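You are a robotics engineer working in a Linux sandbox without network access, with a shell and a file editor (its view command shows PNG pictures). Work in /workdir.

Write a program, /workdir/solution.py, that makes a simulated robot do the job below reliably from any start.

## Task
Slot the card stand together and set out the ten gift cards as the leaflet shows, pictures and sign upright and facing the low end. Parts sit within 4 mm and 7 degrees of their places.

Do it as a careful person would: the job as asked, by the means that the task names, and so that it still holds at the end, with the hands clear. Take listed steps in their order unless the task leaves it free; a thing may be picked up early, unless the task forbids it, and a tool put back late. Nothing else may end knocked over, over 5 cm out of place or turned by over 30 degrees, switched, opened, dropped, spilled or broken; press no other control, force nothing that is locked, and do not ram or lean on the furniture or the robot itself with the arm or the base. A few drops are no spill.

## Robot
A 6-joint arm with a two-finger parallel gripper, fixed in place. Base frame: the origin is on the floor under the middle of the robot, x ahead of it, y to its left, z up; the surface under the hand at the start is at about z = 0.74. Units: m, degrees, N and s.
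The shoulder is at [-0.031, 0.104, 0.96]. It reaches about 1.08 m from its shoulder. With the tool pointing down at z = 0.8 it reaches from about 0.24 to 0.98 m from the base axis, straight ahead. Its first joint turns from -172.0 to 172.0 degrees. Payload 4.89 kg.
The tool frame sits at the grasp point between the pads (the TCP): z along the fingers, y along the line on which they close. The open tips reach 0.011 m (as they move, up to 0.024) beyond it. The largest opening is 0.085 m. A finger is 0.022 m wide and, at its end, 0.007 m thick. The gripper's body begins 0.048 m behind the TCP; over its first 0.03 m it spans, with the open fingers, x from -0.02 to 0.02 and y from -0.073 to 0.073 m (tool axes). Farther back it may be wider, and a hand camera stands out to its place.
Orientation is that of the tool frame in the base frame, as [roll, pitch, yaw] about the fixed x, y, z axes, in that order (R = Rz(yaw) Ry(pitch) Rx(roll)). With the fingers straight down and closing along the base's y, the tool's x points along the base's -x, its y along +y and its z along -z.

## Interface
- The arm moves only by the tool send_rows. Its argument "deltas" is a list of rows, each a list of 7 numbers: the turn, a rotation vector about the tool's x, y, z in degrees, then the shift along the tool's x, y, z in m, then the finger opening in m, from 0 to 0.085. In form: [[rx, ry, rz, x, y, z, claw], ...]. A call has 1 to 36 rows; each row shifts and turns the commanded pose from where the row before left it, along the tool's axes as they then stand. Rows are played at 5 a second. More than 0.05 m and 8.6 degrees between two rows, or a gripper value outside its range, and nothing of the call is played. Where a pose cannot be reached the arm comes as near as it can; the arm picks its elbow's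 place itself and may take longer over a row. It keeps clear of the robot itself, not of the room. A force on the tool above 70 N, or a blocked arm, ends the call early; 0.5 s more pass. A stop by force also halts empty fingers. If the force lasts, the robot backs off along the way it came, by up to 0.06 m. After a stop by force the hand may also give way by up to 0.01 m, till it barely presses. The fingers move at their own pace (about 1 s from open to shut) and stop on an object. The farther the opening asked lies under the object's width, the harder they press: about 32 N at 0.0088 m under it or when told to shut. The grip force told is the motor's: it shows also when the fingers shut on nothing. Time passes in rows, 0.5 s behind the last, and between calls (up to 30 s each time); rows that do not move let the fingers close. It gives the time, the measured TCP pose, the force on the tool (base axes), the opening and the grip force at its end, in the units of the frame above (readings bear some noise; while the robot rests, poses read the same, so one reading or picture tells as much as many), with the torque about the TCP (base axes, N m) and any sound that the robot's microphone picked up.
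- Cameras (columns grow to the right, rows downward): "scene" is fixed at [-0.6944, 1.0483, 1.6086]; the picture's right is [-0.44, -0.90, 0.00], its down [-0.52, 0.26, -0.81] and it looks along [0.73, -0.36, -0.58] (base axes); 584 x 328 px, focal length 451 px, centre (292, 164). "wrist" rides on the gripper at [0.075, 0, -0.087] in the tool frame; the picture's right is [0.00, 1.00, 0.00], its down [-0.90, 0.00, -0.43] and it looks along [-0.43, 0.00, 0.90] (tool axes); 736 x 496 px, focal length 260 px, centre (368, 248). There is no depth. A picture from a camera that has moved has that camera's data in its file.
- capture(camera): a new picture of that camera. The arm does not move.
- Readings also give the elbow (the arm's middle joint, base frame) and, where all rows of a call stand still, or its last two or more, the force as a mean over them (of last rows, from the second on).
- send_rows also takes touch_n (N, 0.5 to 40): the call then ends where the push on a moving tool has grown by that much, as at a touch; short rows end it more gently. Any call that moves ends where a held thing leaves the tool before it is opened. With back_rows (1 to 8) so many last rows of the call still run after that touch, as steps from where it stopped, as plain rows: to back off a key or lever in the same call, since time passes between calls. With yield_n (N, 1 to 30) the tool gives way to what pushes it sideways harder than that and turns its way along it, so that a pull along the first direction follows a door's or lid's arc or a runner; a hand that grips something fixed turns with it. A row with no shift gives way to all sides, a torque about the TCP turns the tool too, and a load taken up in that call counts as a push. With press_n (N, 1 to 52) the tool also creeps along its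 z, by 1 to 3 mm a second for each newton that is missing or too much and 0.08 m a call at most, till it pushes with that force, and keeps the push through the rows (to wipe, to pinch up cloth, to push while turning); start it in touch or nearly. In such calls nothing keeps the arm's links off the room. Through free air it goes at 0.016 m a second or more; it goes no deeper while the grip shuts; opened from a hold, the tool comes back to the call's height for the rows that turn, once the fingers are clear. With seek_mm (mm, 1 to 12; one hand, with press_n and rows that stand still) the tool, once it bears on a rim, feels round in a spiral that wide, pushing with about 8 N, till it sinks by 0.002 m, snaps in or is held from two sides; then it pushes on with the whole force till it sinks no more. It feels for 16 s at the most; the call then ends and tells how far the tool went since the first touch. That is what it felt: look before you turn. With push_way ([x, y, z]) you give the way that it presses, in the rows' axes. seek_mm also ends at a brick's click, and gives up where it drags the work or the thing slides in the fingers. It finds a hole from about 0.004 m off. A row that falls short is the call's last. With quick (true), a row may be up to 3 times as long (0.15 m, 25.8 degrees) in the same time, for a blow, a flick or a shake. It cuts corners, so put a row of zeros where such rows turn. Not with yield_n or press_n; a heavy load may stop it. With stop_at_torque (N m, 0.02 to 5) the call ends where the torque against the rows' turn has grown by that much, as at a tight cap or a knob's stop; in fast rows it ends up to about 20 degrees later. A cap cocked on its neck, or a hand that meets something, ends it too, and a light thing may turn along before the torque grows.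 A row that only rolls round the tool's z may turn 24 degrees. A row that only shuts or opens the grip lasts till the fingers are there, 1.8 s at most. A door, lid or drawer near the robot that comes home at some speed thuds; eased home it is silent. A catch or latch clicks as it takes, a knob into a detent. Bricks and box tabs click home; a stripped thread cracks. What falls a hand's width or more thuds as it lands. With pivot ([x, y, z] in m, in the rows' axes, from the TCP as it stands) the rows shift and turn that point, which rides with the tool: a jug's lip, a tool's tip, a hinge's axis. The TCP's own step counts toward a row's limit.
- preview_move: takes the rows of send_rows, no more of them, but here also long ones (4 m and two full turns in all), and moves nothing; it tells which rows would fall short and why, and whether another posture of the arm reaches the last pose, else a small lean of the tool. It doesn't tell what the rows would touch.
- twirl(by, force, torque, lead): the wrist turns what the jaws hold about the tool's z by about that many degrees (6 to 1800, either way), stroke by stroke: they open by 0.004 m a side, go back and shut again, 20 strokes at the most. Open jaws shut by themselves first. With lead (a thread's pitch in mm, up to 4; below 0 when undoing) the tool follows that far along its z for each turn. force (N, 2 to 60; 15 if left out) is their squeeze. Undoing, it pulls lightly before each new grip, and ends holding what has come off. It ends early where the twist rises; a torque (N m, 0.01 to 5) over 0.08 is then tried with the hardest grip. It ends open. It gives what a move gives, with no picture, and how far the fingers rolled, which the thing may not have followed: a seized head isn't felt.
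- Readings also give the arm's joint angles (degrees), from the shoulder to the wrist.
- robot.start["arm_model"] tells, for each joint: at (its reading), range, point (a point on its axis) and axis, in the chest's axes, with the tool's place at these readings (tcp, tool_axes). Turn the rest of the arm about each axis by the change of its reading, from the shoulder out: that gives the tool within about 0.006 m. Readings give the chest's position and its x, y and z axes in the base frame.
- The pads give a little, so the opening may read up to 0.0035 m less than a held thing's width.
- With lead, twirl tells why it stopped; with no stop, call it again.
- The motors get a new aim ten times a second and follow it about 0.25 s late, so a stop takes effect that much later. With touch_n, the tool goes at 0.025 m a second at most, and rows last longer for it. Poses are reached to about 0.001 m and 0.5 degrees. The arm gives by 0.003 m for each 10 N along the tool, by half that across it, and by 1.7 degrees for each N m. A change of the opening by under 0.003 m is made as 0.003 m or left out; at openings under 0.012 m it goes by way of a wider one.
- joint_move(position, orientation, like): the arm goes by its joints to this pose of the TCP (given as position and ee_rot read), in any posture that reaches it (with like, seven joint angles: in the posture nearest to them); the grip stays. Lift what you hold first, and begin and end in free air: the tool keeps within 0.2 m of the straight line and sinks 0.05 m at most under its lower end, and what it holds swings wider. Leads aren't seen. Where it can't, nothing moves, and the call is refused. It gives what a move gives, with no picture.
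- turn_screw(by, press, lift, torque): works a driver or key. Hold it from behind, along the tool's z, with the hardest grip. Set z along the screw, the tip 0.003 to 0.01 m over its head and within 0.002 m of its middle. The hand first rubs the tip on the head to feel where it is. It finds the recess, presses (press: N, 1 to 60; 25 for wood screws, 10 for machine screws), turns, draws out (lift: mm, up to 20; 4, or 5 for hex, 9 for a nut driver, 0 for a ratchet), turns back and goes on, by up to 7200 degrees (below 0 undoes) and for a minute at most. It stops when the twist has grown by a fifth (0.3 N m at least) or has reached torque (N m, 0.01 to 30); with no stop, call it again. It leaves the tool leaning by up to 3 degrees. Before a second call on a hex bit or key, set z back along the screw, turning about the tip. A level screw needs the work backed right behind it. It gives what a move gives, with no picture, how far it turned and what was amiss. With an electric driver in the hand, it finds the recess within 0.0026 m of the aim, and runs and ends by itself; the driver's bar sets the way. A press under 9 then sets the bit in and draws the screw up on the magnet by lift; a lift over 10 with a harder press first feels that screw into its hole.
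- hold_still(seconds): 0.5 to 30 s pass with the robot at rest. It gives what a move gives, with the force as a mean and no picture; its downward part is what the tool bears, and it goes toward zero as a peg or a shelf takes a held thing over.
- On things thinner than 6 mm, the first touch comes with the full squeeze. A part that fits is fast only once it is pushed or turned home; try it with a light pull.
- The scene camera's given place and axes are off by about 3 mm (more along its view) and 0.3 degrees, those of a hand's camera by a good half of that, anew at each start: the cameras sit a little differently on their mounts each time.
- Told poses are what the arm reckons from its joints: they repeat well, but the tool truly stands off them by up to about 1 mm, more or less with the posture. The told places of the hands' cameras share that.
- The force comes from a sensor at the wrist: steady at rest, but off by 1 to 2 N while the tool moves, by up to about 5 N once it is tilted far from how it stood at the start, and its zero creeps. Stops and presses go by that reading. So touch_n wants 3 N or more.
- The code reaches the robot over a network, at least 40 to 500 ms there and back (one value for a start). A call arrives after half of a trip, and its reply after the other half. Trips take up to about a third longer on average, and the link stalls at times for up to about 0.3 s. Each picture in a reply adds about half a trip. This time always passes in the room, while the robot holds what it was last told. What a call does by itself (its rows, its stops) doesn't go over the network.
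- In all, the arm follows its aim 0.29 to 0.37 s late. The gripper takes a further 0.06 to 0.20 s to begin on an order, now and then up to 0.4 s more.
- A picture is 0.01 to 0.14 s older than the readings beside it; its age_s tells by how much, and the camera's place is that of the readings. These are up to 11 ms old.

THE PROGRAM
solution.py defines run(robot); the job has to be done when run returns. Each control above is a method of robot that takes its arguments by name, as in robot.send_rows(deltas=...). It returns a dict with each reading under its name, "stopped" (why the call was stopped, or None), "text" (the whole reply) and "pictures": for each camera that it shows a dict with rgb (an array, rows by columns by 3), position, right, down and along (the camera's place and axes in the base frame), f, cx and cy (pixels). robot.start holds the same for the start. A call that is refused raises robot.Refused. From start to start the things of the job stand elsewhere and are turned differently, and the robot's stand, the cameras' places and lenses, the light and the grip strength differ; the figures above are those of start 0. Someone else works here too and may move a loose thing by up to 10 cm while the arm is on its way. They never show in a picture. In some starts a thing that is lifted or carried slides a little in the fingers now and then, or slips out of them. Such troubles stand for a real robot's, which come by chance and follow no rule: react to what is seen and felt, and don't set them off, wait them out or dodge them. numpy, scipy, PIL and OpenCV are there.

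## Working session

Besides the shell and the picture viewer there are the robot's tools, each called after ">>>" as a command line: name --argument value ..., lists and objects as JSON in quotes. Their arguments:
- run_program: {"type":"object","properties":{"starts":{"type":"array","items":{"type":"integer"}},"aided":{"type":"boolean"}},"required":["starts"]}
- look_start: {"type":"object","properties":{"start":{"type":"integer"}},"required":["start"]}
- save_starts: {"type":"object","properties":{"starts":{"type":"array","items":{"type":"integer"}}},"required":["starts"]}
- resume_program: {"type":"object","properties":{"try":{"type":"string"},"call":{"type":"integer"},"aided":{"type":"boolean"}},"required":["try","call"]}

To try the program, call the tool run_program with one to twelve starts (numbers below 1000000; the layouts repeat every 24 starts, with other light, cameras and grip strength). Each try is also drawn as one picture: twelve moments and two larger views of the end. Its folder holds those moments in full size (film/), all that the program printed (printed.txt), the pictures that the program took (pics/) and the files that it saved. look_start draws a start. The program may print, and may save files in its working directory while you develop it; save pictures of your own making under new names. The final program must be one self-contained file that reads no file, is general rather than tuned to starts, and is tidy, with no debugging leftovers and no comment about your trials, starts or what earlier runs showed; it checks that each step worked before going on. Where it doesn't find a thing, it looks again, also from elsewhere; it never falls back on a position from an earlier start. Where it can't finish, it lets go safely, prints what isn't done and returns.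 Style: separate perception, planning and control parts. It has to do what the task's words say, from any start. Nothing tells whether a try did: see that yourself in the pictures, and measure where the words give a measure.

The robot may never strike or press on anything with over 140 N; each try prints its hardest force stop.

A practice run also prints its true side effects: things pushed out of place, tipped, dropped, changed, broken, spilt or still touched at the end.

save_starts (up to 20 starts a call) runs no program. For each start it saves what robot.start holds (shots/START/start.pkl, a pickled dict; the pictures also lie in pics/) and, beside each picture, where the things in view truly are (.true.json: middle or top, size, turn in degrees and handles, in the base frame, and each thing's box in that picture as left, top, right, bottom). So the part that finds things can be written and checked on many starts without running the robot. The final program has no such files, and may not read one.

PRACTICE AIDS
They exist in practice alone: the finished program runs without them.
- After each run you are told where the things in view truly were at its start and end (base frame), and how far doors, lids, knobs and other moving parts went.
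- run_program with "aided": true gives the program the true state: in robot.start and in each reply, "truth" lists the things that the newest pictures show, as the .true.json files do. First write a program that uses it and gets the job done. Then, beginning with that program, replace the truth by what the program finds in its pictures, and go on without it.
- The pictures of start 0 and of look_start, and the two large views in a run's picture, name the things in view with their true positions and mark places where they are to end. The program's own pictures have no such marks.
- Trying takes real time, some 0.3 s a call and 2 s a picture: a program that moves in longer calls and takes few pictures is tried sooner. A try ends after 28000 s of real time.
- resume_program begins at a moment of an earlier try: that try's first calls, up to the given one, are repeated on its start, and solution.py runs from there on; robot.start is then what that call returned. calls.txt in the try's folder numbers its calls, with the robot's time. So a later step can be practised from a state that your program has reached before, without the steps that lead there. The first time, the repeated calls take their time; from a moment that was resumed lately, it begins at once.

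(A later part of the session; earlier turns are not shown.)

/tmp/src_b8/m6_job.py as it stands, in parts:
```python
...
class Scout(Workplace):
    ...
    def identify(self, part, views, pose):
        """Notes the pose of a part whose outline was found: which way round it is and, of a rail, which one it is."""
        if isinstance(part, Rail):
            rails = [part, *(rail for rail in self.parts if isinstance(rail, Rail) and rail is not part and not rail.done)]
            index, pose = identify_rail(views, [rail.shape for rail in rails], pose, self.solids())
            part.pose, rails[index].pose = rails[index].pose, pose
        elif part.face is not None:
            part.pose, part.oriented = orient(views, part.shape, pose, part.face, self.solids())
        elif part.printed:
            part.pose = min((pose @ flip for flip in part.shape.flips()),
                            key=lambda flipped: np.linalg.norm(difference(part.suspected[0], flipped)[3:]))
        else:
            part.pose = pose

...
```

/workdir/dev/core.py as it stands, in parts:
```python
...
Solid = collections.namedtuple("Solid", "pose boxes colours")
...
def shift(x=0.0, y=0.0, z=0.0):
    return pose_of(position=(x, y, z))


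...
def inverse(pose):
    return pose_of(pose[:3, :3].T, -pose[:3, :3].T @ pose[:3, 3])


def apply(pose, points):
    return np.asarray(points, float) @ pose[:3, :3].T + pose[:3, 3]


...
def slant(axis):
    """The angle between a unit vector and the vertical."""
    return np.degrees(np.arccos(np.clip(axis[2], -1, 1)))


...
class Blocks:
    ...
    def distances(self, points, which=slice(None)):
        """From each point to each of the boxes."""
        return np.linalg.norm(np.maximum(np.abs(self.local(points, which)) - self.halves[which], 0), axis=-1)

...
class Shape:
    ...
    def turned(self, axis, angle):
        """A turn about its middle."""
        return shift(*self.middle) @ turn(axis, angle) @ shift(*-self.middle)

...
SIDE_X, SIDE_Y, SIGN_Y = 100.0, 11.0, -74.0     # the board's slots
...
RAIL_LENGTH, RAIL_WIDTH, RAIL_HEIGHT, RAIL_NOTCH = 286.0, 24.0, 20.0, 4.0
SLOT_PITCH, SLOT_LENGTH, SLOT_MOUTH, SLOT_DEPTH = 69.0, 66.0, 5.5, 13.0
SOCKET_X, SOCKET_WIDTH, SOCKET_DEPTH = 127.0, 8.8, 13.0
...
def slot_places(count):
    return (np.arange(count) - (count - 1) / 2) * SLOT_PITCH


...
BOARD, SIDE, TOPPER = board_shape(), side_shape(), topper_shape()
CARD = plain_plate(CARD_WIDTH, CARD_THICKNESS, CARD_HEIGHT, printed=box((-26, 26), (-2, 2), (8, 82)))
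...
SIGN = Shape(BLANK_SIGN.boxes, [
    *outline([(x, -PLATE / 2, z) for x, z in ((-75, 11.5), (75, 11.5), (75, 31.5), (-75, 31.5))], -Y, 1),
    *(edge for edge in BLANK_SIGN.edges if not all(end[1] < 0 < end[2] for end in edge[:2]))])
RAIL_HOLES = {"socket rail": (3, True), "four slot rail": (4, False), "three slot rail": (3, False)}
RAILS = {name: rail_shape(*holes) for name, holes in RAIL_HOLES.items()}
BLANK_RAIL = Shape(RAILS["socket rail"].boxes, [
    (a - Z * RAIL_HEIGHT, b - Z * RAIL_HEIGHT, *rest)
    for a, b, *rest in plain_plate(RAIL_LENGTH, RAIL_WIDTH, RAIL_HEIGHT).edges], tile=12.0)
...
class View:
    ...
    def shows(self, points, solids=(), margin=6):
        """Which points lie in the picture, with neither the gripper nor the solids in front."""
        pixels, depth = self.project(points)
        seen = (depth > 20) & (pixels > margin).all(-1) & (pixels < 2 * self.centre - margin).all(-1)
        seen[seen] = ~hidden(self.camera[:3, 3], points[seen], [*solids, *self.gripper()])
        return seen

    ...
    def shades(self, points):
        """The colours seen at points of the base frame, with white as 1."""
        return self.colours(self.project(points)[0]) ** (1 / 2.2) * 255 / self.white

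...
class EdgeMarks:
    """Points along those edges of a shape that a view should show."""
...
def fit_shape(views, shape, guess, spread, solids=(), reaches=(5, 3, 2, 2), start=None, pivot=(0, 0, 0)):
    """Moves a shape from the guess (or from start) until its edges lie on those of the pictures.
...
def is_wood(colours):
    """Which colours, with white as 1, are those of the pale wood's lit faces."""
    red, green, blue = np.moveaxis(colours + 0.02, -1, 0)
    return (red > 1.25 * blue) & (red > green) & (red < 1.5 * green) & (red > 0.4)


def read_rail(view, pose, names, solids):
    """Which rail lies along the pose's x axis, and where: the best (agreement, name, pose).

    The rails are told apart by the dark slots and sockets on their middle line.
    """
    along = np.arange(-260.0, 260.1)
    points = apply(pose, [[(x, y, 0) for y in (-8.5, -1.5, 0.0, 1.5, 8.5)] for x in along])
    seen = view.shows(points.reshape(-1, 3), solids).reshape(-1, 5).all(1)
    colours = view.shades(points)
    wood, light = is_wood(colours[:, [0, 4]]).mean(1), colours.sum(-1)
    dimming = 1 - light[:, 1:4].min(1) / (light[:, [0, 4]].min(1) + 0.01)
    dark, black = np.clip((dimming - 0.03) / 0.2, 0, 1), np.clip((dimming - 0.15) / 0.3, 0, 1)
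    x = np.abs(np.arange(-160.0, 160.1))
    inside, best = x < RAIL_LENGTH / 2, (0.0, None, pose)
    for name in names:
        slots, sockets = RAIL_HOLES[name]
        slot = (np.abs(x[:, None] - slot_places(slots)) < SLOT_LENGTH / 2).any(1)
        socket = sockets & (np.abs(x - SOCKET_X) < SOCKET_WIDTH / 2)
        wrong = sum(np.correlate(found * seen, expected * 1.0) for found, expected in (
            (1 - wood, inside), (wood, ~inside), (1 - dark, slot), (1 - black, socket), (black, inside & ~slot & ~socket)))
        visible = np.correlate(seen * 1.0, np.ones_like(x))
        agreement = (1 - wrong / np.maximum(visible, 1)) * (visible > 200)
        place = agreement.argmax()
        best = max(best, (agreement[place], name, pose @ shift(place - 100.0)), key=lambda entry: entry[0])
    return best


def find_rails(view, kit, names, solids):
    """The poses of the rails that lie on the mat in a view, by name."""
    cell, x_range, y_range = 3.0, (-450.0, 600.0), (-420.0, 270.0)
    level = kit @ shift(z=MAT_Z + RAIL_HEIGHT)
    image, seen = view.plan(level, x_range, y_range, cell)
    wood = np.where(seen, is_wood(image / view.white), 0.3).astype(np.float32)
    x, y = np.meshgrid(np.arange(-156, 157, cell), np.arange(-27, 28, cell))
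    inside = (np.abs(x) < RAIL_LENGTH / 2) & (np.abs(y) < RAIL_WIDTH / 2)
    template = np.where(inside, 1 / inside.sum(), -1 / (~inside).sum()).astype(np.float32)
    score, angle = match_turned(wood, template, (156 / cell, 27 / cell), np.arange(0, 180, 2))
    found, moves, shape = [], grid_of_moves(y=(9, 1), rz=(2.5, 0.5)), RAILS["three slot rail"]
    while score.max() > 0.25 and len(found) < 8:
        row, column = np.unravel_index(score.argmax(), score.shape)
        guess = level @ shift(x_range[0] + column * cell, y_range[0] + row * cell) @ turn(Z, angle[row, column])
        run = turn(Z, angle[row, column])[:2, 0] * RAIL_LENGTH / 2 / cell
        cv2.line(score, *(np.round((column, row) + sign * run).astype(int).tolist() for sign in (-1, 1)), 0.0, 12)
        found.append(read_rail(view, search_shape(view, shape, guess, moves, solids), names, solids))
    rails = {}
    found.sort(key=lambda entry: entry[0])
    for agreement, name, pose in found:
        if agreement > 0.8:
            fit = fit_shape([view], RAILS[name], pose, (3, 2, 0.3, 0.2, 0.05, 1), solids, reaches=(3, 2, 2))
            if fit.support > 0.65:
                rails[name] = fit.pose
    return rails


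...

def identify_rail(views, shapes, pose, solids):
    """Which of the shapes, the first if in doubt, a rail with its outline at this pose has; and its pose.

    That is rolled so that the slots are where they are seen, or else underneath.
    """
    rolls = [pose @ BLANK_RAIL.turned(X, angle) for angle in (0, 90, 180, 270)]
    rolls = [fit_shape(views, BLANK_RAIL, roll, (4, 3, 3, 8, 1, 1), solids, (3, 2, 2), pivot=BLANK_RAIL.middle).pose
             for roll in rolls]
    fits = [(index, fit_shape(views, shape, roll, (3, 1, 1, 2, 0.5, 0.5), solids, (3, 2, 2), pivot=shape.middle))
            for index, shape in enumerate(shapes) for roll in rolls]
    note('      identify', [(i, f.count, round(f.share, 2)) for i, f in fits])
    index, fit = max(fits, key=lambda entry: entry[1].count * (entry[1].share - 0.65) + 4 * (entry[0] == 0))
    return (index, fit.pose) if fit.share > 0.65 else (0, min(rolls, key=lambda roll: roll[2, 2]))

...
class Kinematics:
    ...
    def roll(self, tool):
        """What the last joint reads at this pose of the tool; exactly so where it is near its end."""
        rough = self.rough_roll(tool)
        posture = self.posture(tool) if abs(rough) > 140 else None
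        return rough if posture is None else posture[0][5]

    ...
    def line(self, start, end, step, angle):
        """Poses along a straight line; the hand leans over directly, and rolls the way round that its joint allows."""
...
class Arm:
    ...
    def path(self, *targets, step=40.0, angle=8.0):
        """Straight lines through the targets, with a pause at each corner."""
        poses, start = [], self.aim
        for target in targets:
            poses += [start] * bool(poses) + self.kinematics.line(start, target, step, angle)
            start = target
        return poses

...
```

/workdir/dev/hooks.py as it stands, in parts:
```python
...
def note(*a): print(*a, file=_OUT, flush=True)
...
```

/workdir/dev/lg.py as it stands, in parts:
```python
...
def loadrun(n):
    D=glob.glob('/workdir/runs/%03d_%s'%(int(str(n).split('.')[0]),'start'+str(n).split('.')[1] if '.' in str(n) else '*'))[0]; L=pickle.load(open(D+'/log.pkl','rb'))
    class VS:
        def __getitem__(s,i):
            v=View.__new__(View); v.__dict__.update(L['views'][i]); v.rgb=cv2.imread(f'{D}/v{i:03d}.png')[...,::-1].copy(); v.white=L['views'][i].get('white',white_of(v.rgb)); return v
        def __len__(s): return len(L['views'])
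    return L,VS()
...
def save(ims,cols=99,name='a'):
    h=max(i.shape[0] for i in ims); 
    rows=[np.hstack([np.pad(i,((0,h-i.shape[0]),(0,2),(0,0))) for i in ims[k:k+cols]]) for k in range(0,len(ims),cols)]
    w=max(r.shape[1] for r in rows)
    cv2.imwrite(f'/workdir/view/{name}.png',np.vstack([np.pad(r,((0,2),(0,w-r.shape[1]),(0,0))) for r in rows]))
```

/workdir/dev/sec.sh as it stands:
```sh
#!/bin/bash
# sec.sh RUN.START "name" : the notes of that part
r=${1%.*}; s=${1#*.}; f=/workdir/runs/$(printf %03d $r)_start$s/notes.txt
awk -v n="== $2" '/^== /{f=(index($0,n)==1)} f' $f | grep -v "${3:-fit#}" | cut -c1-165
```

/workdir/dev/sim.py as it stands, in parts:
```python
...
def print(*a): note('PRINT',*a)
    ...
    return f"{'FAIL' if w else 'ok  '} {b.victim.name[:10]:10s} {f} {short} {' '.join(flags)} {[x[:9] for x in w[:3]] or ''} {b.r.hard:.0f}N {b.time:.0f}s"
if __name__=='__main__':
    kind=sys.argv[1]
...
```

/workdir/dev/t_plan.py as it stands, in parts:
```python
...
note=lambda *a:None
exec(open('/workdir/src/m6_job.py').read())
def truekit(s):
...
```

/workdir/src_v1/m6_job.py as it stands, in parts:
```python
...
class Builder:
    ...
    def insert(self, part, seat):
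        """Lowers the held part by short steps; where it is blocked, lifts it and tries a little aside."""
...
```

```bash
cd /workdir && dev/sec.sh 23.29 "left butterfly" "zzz" | head -24; dev/sec.sh 23.28 "left butterfly" "zzz" | grep "fit#" | head -9 | tail -3; cd dev; cat > t_tip.py <<'EOF'
from lg import *
ims=[]
for r in sys.argv[1:]:
    L,V=loadrun(r)
    for f in L['fits']:
        if f['shape']=='socket rail' and f['spread'][0]==0.7 and any(np.array_equal(s[1],TOPPER.boxes) and np.linalg.norm(s[0][:3,3]-V[f['views'][0]].tool[:3,3])<100 for s in f['solids']):
            v=V[f['views'][0]]; pose=min((s[0] for s in f['solids'] if np.array_equal(s[1],TOPPER.boxes)),key=lambda p:np.linalg.norm(p[:3,3]-v.tool[:3,3]))
            s=5; x0,y0=338,205; im=cv2.convertScaleAbs(cv2.resize(v.rgb[y0:y0+130,x0:x0+60,::-1],None,fx=s,fy=s,interpolation=cv2.INTER_CUBIC),alpha=1.6)
            m=EdgeMarks(v,TOPPER,pose,[],spacing=3)
            for p in m.pixels: cv2.circle(im,tuple(np.round((p-(x0,y0)+.5)*s-.5).astype(int)),1,(0,255,0),-1)
            cv2.putText(im,f'{r} v{v.index}',(3,18),0,.6,(0,0,255),2); ims.append(im)
save(ims,6)
EOF
python3 t_tip.py 23.28 23.29 23.22
```

```text
== left butterfly move call 277
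      fit#218 TOPPER v[60] d=[-0.35 -0.81  0.06 -0.19  0.6  -0.71] sup=0.74 share=0.79
      fit#219 TOPPER v[60] d=[-0.24 -0.81  0.01 -0.19  1.45 -0.98] sup=0.73 share=0.77
      fit#220 TOPPER v[60] d=[-0.46 -0.82  0.09 -0.18 -0.26 -0.51] sup=0.80 share=0.84
      fit#221 TOPPER v[60] d=[-0.43 -0.72  0.11 -1.08 -0.3  -0.64] sup=0.77 share=0.81
      fit#222 TOPPER v[60] d=[-0.32 -0.7   0.05 -1.08  0.49 -1.03] sup=0.75 share=0.79
      fit#223 TOPPER v[60] d=[ 0.02 -0.61 -0.14  0.4   1.28 -0.13] sup=0.50 share=0.67
   recognise left butterfly v 60 edges 0.84 0.80 evidence 0.72
   grasp [  0.     0.    89.15 180.     0.     0.  ] 30.0 way [ 0. -0. 18.] 1 False
   gripped 6.0 [1.2 0.9 1.8]
   lifted 6.0
      fit#224 socket rail v[61] d=[-0.11  0.25  0.01  0.   -0.01 -0.05] sup=0.74 share=0.76
   feel 287 [ 0.  0. -8.] -> [ 0.28 -1.16 11.93] F [0.35 0.64 1.5 ]
   feel 289 [ 0.  -7.5  1. ] -> [ 0.02 -7.98 12.33] F [0.35 0.21 2.3 ]
   feel 291 [ 0.  0. -8.] -> [-0.46  0.31 -0.2 ] F [1.13 1.41 2.3 ]
      fit#225 TOPPER v[62] d=[-0.25 -0.75  0.15 -0.97 -0.6   0.71] sup=0.88 share=0.91
      fit#226 TOPPER v[62] d=[-0.17 -0.8   0.14 -1.    0.33  0.65] sup=0.88 share=0.91
      fit#227 TOPPER v[62] d=[-0.04 -0.92  0.08 -0.1   1.21  0.58] sup=0.88 share=0.91
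      fit#228 TOPPER v[62] d=[-0.12 -0.87  0.1  -0.07  0.28  0.64] sup=0.88 share=0.91
      fit#229 TOPPER v[62] d=[-0.08 -0.82  0.11 -1.02  1.21  0.48] sup=0.88 share=0.91
      fit#230 TOPPER v[62] d=[-0.28 -0.68  0.18 -1.92 -0.57  0.7 ] sup=0.88 share=0.91
   recognise left butterfly v 62 edges 0.91 0.88 evidence 0.31
released left butterfly [-0.12 -0.87  0.1  -0.07  0.28  0.64] True
      fit#224 socket rail v[77] d=[-0.06  0.27  0.04 -0.    0.01  0.04] sup=0.63 share=0.65
      fit#225 TOPPER v[78] d=[-0.06 -0.01  0.   -0.31  0.46  1.73] sup=0.10 share=0.17
      fit#226 TOPPER v[78] d=[ 0.06  0.17  0.02 -0.62  0.25  1.13] sup=0.05 share=0.12
```

View /workdir/view/a.png

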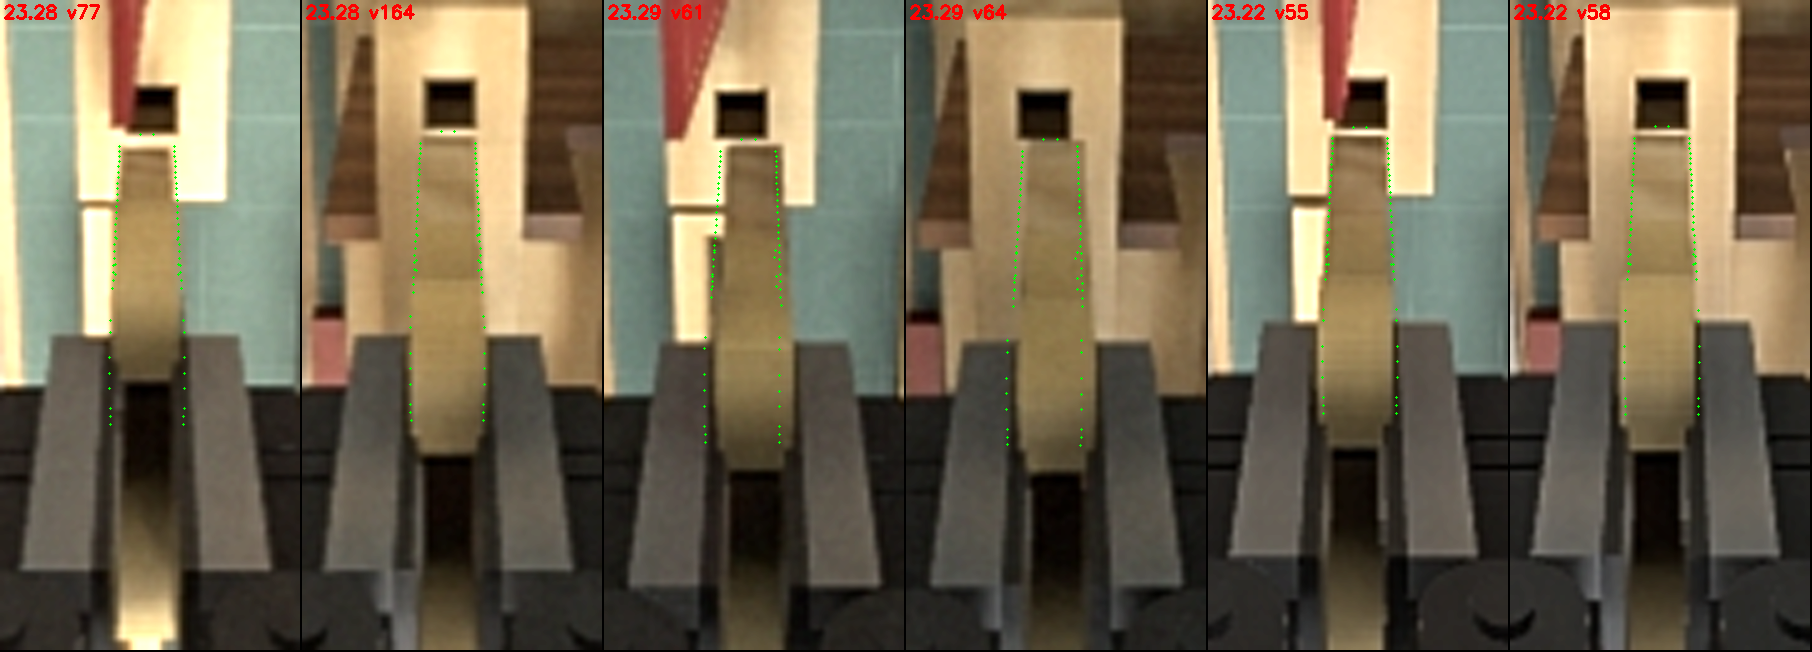

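```bash
cd /workdir/dev; cat > t_held.py <<'EOF'
from lg import *
def held_views(r):
    L,V=loadrun(r)
    for f in L['fits']:
        if f['spread'][0]==0.7 and f['spread'][3]==0.1:
            v=V[f['views'][0]]
            for name,sh in (('card',CARD),('side',SIDE),('topper',TOPPER),('sign',SIGN)):
                c=[s for s in f['solids'] if np.array_equal(s[1],sh.boxes) and sh.blocks.distances(apply(inverse(s[0])@v.tool,[(0,0,18)])).min()<3]
                if c: yield name,sh,v,c[0][0],[Solid(*s) for s in f['solids'] if s is not c[0]]
if __name__=='__main__':
    ims=[]
    for a in sys.argv[1:]:
        r,idx=a.split(':')
        for name,sh,v,pose,solids in held_views(r):
            if str(v.index) not in idx.split(','): continue
            s=3; x0,y0=333,60; im=cv2.convertScaleAbs(cv2.resize(v.rgb[y0:y0+290,x0:x0+70,::-1],None,fx=s,fy=s,interpolation=cv2.INTER_CUBIC),alpha=1.5)
            m=EdgeMarks(v,sh,pose,[],spacing=2)
            for p in m.pixels[m.axis==1]: cv2.circle(im,tuple(np.round((p-(x0,y0)+.5)*s-.5).astype(int)),1,(0,255,0),-1)
            cv2.putText(im,f'{r} v{v.index}',(3,18),0,.6,(0,0,255),2); ims.append(im)
    save(ims,9)
EOF
python3 -c "
from t_held import *
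for r in ('23.28','23.31'): print([(n,v.index) for n,s,v,p,_ in held_views(r)])"
```

```text
[('side', 10), ('side', 13), ('side', 26), ('card', 43), ('card', 46), ('card', 49), ('card', 52), ('card', 55), ('card', 58), ('card', 61), ('card', 66), ('card', 69), ('card', 74), ('topper', 77), ('topper', 164), ('sign', 167)]
[('side', 10), ('side', 13), ('card', 25), ('card', 28), ('card', 31), ('card', 39), ('card', 42), ('card', 45), ('card', 48), ('card', 51), ('card', 54), ('card', 59), ('topper', 71), ('sign', 74)]
```

```bash
cd /workdir/dev; python3 t_held.py 23.28:10,13,43,46,49,55,167 23.31:25,74
```

```text
(no output)
```

View /workdir/view/a.png

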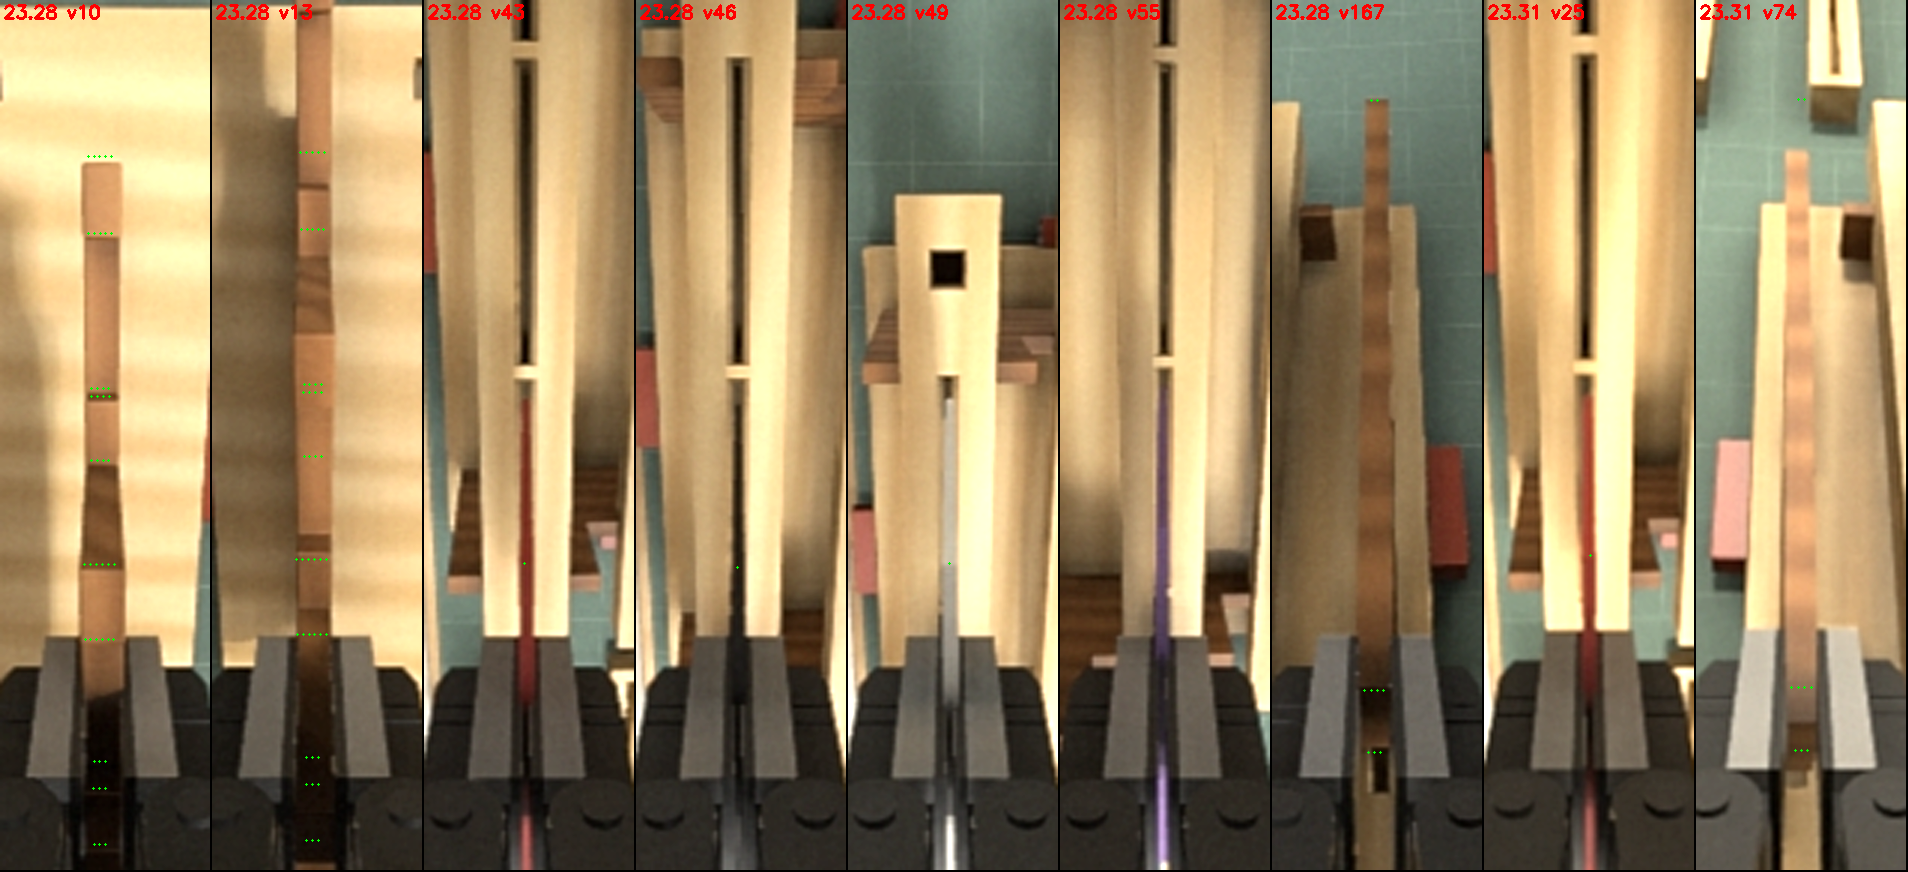

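```bash
cd /workdir && cat dev/sub.py dev/t_ident.py && cp -r src src_v5 && cat > /tmp/e1.py <<'EOF'
import sys; sys.path.insert(0,'/workdir/dev')
from sub import *
s=open('/workdir/src/m3_perception.py').read()
a=s.index('def identify_rail'); 
s=s[:a]+'''def identify_rail(views, names, pose, solids):
    """Which of the named rails, the first if in doubt, has its outline at this pose; and its own pose.

    That is rolled so that the slots are on the face that shows them, or else on one that is out of sight.
    """
    along, rolls = np.arange(-140.0, 140.1), []
    for angle in (0, 90, 180, 270):
        fit = fit_shape(views, BLANK_RAIL, pose @ BLANK_RAIL.turned(X, angle), (4, 3, 3, 8, 1, 1), solids, (3, 2, 2),
                        pivot=BLANK_RAIL.middle)
        total, weight = np.zeros((2, len(along)))
        for view in views:
            seen, _, dimming = middle_line(view, fit.pose, along, solids)
            ray = view.camera[:3, 3] - fit.pose[:3, 3]
            facing = seen * max(0.0, fit.pose[:3, 2] @ ray / np.linalg.norm(ray) - 0.25)
            total, weight = total + facing * dimming, weight + facing
        dimming, middle = total / (weight + 1e-9), (weight > 0.05) & (np.abs(along) < SIDE_X)
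        slots = np.median(dimming[middle]) if middle.sum() > 50 else 0.08
        rolls.append((min(slots, 0.3) + 0.2 * fit.share, slots, fit.pose, dimming, weight))
    note('      identify', [np.round(roll[:2], 2).tolist() for roll in rolls])
    _, slots, pose, dimming, weight = max(rolls, key=lambda roll: roll[0])
    if slots < 0.15:
        return names[0], pose
    wrong = [(np.abs(np.clip(dimming / slots, 0, 1) - np.logical_or(*holes_of(name, along))) * (weight > 0.05)).sum()
             + 5 * (name != names[0]) for name in names]
    note('      wrong', np.round(wrong))
    name = names[np.argmin(wrong)]
    return name, fit_shape(views, RAILS[name], pose, (3, 1, 1, 2, 0.5, 0.5), solids, (3, 2, 2), pivot=BLANK_RAIL.middle).pose
'''
a=s.index('def read_rail'); b=s.index('def find_rails')
s=s[:a]+'''def middle_line(view, pose, along, solids):
    """At places along a rail's top face: whether they are in sight, and of pale wood; and how dim the middle is."""
    points = apply(pose, [[(x, y, 0) for y in (-8.5, -1.5, 0.0, 1.5, 8.5)] for x in along])
    colours = view.shades(points)
    light = colours.sum(-1)
    return (view.shows(points.reshape(-1, 3), solids).reshape(-1, 5).all(1), is_wood(colours[:, [0, 4]]).mean(1),
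            1 - light[:, 1:4].min(1) / (light[:, [0, 4]].min(1) + 0.01))


def holes_of(name, along):
    """Which places along a rail lie in a slot, and which in a socket."""
    slots, sockets = RAIL_HOLES[name]
    return ((np.abs(along[:, None] - slot_places(slots)) < SLOT_LENGTH / 2).any(1),
            sockets & (np.abs(np.abs(along) - SOCKET_X) < SOCKET_WIDTH / 2))


def read_rail(view, pose, names, solids):
    """Which rail lies along the pose's x axis, and where: the best (agreement, name, pose).

    The rails are told apart by the dark slots and sockets on their middle line.
    """
    seen, wood, dimming = middle_line(view, pose, np.arange(-260.0, 260.1), solids)
    dark, black = np.clip((dimming - 0.03) / 0.2, 0, 1), np.clip((dimming - 0.15) / 0.3, 0, 1)
    along = np.arange(-160.0, 160.1)
    inside, best = np.abs(along) < RAIL_LENGTH / 2, (0.0, None, pose)
    for name in names:
        slot, socket = holes_of(name, along)
        signs = ((1 - wood, inside), (wood, ~inside), (1 - dark, slot), (1 - black, socket), (black, inside & ~slot & ~socket))
        wrong = sum(np.correlate(found * seen, expected * 1.0) for found, expected in signs)
        visible = np.correlate(seen * 1.0, np.ones_like(along))
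        agreement = (1 - wrong / np.maximum(visible, 1)) * (visible > 200)
        place = agreement.argmax()
        best = max(best, (agreement[place], name, pose @ shift(place - 100.0)), key=lambda entry: entry[0])
    return best


'''+s[b:]
open('/workdir/src/m3_perception.py','w').write(s)
s=open('/workdir/src/m6_job.py').read()
a=s.index("            rails = [part, *(rail for rail"); b=s.index("        elif part.face is not None:")
s=s[:a]+'''            rails = {rail.name: rail for rail in (part, *self.parts) if isinstance(rail, Rail) and not rail.done}
            name, pose = identify_rail(views, list(rails), pose, self.solids())
            part.pose, rails[name].pose = rails[name].pose, pose
'''+s[b:]
open('/workdir/src/m6_job.py','w').write(s)
EOF
python3 /tmp/e1.py && ./build.sh src/m6_job.py dev/hooks.py && cat > dev/t_ident.py <<'EOF'
from lg import *
import core,os
for D in sorted(glob.glob('/workdir/runs/0*/log.pkl')):
    r=int(D.split('/')[-2][:3]); 
    if r<int(sys.argv[1]): continue
    run='%d.%s'%(r,D.split('/')[-2].split('start')[1]); 
    if 'rail' not in ''.join(l for l in open(os.path.dirname(D)+'/notes.txt') if 'FOUND' in l): continue
    L,V=loadrun(run)
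    for i,f in enumerate(L.get('found',[])):
        if 'rail' not in f['name'] or f['shape']!='BLANK_RAIL': continue
        out=[]; core.note=lambda *a:out.append(a[1])
        n,p=identify_rail([V[k] for k in f['views']],[f['name']]+[n for n in RAILS if n!=f['name']],f['pose'],[Solid(*s) for s in f['solids']])
        t=f['truth'][0] if f['truth'] else None
        print(run,i,f['name'][:6],'->',n[:6],'tilt %.0f'%slant(p[:3,2]),'true',t and t['tilt'],t and (np.array(t['centre'])*1000-apply(p,(0,0,-10))).round(1),*out)
EOF
cd dev && python3 t_ident.py 21
```

```text
def sub(f,a,b,n=1):
    f={'1':'m1_geometry','2':'m2_kit','3':'m3_perception','4':'m4_planning','5':'m5_control','6':'m6_job'}.get(str(f),f)
    f=f if '/' in f else f'/workdir/src/{f}.py'
    s=open(f).read(); assert s.count(a)>=1,(f,a); assert n==0 or s.count(a)==1,('many',f,a); open(f,'w').write(s.replace(a,b))
def between(f,a,b,new):
    f={'1':'m1_geometry','2':'m2_kit','3':'m3_perception','4':'m4_planning','5':'m5_control','6':'m6_job'}.get(str(f),f)
    f=f if '/' in f else f'/workdir/src/{f}.py'
    s=open(f).read(); i=s.index(a); k=s.index(b,i) if b else len(s); open(f,'w').write(s[:i]+new+s[k:])
import sys; sys.path.insert(0,'/workdir/dev')
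from t_loose import *
import core; core.note=print
for a in sys.argv[1:]:
    r,n=a.split(':'); L,V=loadrun(r); f=L['found'][int(n)]; sol=[Solid(*s) for s in f['solids']]; kit=f['kit']; views=[V[i] for i in f['views']]
    g=[kit@shift(0,y,z) for y,z in ((57.4,112),(10.4,70),(-36.6,28))]
    fit,share=find_loose(views,BLANK_RAIL,f['colours'],sol,kit,f['place'],g)
    i,p=identify_rail(views,list(RAILS.values()),fit.pose,sol); print(a,f['name'],'->',list(RAILS)[i],round(slant(p[:3,2])),true_mid(f))
21.5 5 socket -> socket tilt 0 true 0 [-0.6 -0.1 -0.5] [[0.48, 0.79], [0.22, 0.12], [0.26, 0.08], [-0.02, -0.12]] [ 6. 70. 24.]
21.9 26 socket -> socket tilt 138 true 46 [44.1 15.9 27. ] [[0.19, 0.08], [0.03, -0.09], [0.09, -0.02], [0.2, 0.08]]
21.9 27 socket -> socket tilt 129 true 43 [43.6 18.  24.4] [[0.21, 0.08], [0.2, 0.08], [0.09, -0.03], [-0.34, -0.46]]
21.9 28 socket -> socket tilt 124 true 43 [124.6 116.3 117. ] [[0.22, 0.08], [0.2, 0.08], [-0.25, -0.39], [-0.19, -0.31]]
21.9 29 four s -> four s tilt 153 true 11 [ -1.2 -69.3 -17.9] [[-0.07, -0.11], [0.12, 0.08], [0.12, 0.08], [-0.02, -0.06]]
21.9 30 four s -> four s tilt 103 true 11 [  2.6 -80.2  -1.7] [[0.12, 0.08], [0.12, 0.08], [-0.05, -0.09], [0.02, -0.02]]
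21.9 31 four s -> four s tilt 11 true 11 [ 9.  -8.   0.7] [[0.47, 0.74], [0.18, 0.08], [0.25, 0.08], [0.18, 0.08]] [40. 86. 90.]
21.9 32 four s -> four s tilt 81 true 11 [-0.7  0.7 -8.3] [[0.17, 0.08], [-0.24, -0.33], [-0.13, -0.21], [0.17, 0.08]]
21.9 33 four s -> four s tilt 87 true 11 [-18.1 -41.9  -8.1] [[0.12, 0.08], [0.12, 0.08], [0.02, -0.03], [-0.04, -0.08]]
21.9 34 four s -> four s tilt 128 true 11 [ 1.6 -1.4 -5.3] [[-0.52, -0.61], [-2.54, -2.64], [0.17, 0.08], [0.18, 0.08]]
21.9 35 four s -> four s tilt 8 true 11 [-12.3  14.5  -3.6] [[0.19, 0.08], [-0.02, -0.1], [0.26, 0.15], [0.16, 0.08]] [103. 149. 151.]
21.9 36 four s -> three  tilt 89 true 11 [ 10.9  -6.8 -20.1] [[-1.01, -1.11], [0.17, 0.08], [0.4, 0.53], [-0.41, -0.5]] [57. 33. 24.]
21.9 37 four s -> four s tilt 134 true 11 [-2.6  2.7 -2.8] [[0.17, 0.08], [0.17, 0.08], [-0.69, -0.78], [-2.33, -2.42]]
21.9 38 four s -> four s tilt 139 true 11 [ -6.3  -4.4 -15.6] [[0.18, 0.08], [0.17, 0.08], [-1.46, -1.57], [-0.19, -0.28]]
21.9 39 four s -> three  tilt 5 true 11 [-54.7 -48.4 -15.9] [[0.18, 0.08], [0.43, 0.33], [0.18, 0.08], [0.21, 0.08]] [88. 73. 64.]
21.9 40 four s -> four s tilt 104 true 11 [-20.2 -74.5  -2.6] [[0.11, 0.08], [0.02, -0.01], [-0.06, -0.09], [0.11, 0.08]]
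21.9 41 four s -> four s tilt 57 true 11 [-23.7 -31.8   1. ] [[0.14, 0.08], [0.14, 0.08], [0.02, -0.04], [0.2, 0.14]]
21.9 42 four s -> four s tilt 11 true 11 [1.2 1.5 0.6] [[0.49, 0.76], [0.19, 0.08], [0.27, 0.08], [0.19, 0.08]] [15. 81. 98.]
21.9 43 four s -> four s tilt 141 true 11 [-28.5 -44.1  -3.8] [[0.12, 0.08], [0.0, -0.05], [-0.12, -0.16], [0.13, 0.08]]
21.9 44 four s -> four s tilt 177 true 11 [-11.1 -42.8  -7.4] [[0.12, 0.08], [0.12, 0.08], [-0.02, -0.06], [0.01, -0.03]]
21.9 45 four s -> four s tilt 171 true 11 [-25.8 -31.1 -10.3] [[-0.04, -0.11], [-0.05, -0.11], [0.15, 0.08], [0.14, 0.08]]
21.9 46 four s -> four s tilt 129 true 11 [-4.2  4.4 -3.3] [[0.18, 0.08], [0.17, 0.08], [-0.2, -0.3], [-4.8, -4.89]]
21.9 47 four s -> four s tilt 11 true 11 [1.3 1.3 1.3] [[0.23, 0.08], [0.27, 0.08], [0.09, -0.06], [0.49, 0.57]] [11. 80. 97.]
21.9 48 four s -> four s tilt 93 true 11 [  6.6   8.9 -14.7] [[-0.97, -1.06], [0.16, 0.08], [0.17, 0.08], [-0.6, -0.68]]
21.9 49 four s -> four s tilt 154 true 11 [  5.6 -56.9 -11.6] [[0.12, 0.08], [-0.01, -0.06], [-0.14, -0.18], [0.03, -0.02]]
21.9 50 four s -> four s tilt 85 true 11 [-0.  -0.1 -0.6] [[0.22, 0.08], [-0.07, -0.17], [0.22, 0.08], [0.18, 0.08]]
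21.9 51 four s -> four s tilt 11 true 11 [1.3 1.3 1.3] [[0.23, 0.08], [0.22, 0.08], [0.45, 0.47], [0.22, 0.08]] [15. 81. 99.]
22.10 0 socket -> socket tilt 10 true 10 [-0.6 -0.9 -0.4] [[0.49, 0.82], [0.09, -0.03], [0.27, 0.08], [0.2, 0.08]] [ 9. 79. 28.]
22.13 0 socket -> socket tilt 14 true 14 [-0.4 -1.4 -0.6] [[0.44, 0.77], [0.13, 0.01], [0.22, 0.08], [0.19, 0.08]] [10. 77. 28.]
22.13 1 socket -> socket tilt 97 true 14 [ 33.8 -33.4  -1.7] [[0.21, 0.08], [0.16, 0.08], [0.15, 0.02], [0.13, 0.05]]
22.13 2 socket -> socket tilt 96 true 14 [ 0.4 -2.8 -0.4] [[0.2, 0.08], [-0.18, -0.27], [0.08, -0.04], [0.17, 0.08]]
22.13 3 socket -> three  tilt 2 true 14 [ 1.4 -1.4  3.5] [[0.38, 0.82], [0.09, 0.03], [0.16, 0.08], [0.14, 0.08]] [36. 70. 34.]
22.13 4 socket -> three  tilt 4 true 14 [1.1 0.8 1.8] [[0.41, 0.44], [0.09, 0.03], [0.19, 0.08], [0.15, 0.08]] [ 87. 112.  83.]
22.13 5 socket -> socket tilt 5 true 14 [-0.8 -3.4  4.1] [[0.3, 0.21], [0.06, 0.01], [0.17, 0.08], [0.13, 0.08]] [30. 55. 38.]
22.13 6 socket -> socket tilt 4 true 14 [-1.2 -2.   3. ] [[0.18, 0.08], [0.04, -0.04], [0.18, 0.08], [0.16, 0.08]]
22.13 7 socket -> socket tilt 3 true 14 [-1.8 -3.7  3.5] [[0.18, 0.08], [0.18, 0.09], [0.18, 0.08], [0.17, 0.08]]
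22.13 8 socket -> socket tilt 15 true 14 [-0.4 -1.6 -0.5] [[0.49, 0.76], [0.14, 0.02], [0.27, 0.08], [0.21, 0.08]] [ 8. 78. 27.]
23.27 0 three  -> three  tilt 0 true 0 [ 0.3  0.2 -0.1] [[0.5, 0.8], [0.11, -0.03], [0.28, 0.08], [0.02, -0.12]] [11. 32. 90.]
23.28 2 socket -> socket tilt 0 true 0 [-0.9 -0.9 -0.2] [[0.28, 0.08], [-0.04, -0.14], [0.5, 0.59], [-0.01, -0.11]] [11. 79. 30.]
23.30 0 socket -> socket tilt 90 true 90 [-0.1  0.1 -0.2] [[0.17, -0.02], [-0.26, -0.4], [0.22, 0.03], [0.22, 0.08]]
23.30 1 socket -> socket tilt 91 true 90 [ 0.2  0.1 -0.5] [[0.38, 0.2], [-0.1, -0.26], [0.16, -0.03], [0.24, 0.08]] [28. 94. 49.]
23.30 2 socket -> socket tilt 93 true 90 [-0.   0.1 -0.3] [[0.35, 0.16], [-0.09, -0.25], [0.12, -0.06], [0.24, 0.08]] [35. 98. 47.]
23.30 3 socket -> socket tilt 93 true 90 [-0.5 -0.2 -0.2] [[0.36, 0.17], [-0.12, -0.27], [0.11, -0.08], [0.24, 0.08]] [37. 84. 50.]
23.30 4 socket -> socket tilt 91 true 90 [-0.2  0.3 -0.2] [[0.38, 0.19], [-0.08, -0.24], [0.12, -0.07], [0.24, 0.08]] [36. 77. 50.]
23.30 5 socket -> socket tilt 93 true 90 [-0.3  0.1 -0.6] [[0.36, 0.17], [-0.09, -0.25], [0.11, -0.08], [0.24, 0.08]] [35. 72. 48.]
23.30 6 socket -> socket tilt 92 true 90 [ 0.2 -0.2 -0.3] [[0.11, -0.07], [0.24, 0.08], [0.35, 0.17], [-0.08, -0.24]] [27. 68. 41.]
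23.30 7 socket -> socket tilt 92 true 90 [ 0.   0.  -0.3] [[0.36, 0.18], [-0.09, -0.25], [0.12, -0.06], [0.24, 0.08]] [23. 66. 37.]
23.30 8 three  -> three  tilt 0 true 0 [-11.2  11.5   0.3] [[0.24, 0.08], [0.18, 0.08], [0.46, 0.56], [0.15, 0.04]] [51. 72. 92.]
23.30 9 three  -> three  tilt 1 true 0 [-0.8  0.2  0.3] [[0.48, 0.58], [0.15, 0.04], [0.26, 0.08], [0.19, 0.08]] [11. 33. 89.]
23.30 16 socket -> socket tilt 162 true 90 [ 179.3 -127.1   -8.2] [[0.16, 0.08], [-1.1, -1.15], [-0.25, -0.33], [0.13, 0.08]]
23.30 17 socket -> socket tilt 90 true 90 [-0.7 -0.   0.4] [[0.19, 0.08], [0.26, 0.08], [0.19, 0.08], [0.26, 0.08]]
23.30 18 socket -> socket tilt 174 true 90 [ 191.1 -132.5  -17.2] [[-0.05, -0.13], [-0.5, -0.56], [0.16, 0.08], [0.14, 0.08]]
23.30 19 socket -> socket tilt 85 true 90 [  88.1 -232.7    3.6] [[0.19, 0.08], [0.18, 0.08], [0.19, 0.08], [-0.33, -0.43]]
23.30 20 socket -> socket tilt 163 true 90 [147.4 -93.7 -12.8] [[0.03, -0.08], [0.16, 0.08], [0.19, 0.08], [-0.49, -0.57]]
23.30 21 socket -> socket tilt 84 true 90 [ 1.3 -3.2 -1.4] [[0.19, 0.08], [0.2, 0.08], [0.19, 0.08], [-0.06, -0.18]]
23.30 22 socket -> socket tilt 90 true 90 [-0.8  0.   0.3] [[0.27, 0.08], [0.24, 0.08], [0.27, 0.08], [0.24, 0.08]]
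23.30 23 socket -> socket tilt 92 true 90 [ 0.   0.4 -0.2] [[0.12, -0.06], [0.24, 0.08], [0.42, 0.24], [-0.16, -0.32]] [31. 98. 52.]
23.30 24 socket -> socket tilt 92 true 90 [-0.5  0.5 -0.3] [[0.14, -0.04], [0.24, 0.08], [0.41, 0.22], [-0.16, -0.32]] [28. 96. 48.]
23.30 25 socket -> socket tilt 92 true 90 [-0.2  0.6 -0.4] [[0.39, 0.21], [-0.15, -0.3], [0.1, -0.08], [0.23, 0.08]] [ 33. 101.  54.]
23.30 26 socket -> socket tilt 92 true 90 [-0.2  0.7 -0.4] [[0.11, -0.07], [0.23, 0.08], [0.42, 0.23], [-0.14, -0.29]] [32. 99. 51.]
23.30 27 socket -> socket tilt 92 true 90 [-0.1  0.5 -0.4] [[0.11, -0.07], [0.24, 0.08], [0.41, 0.22], [-0.12, -0.28]] [ 33. 100.  54.]
```

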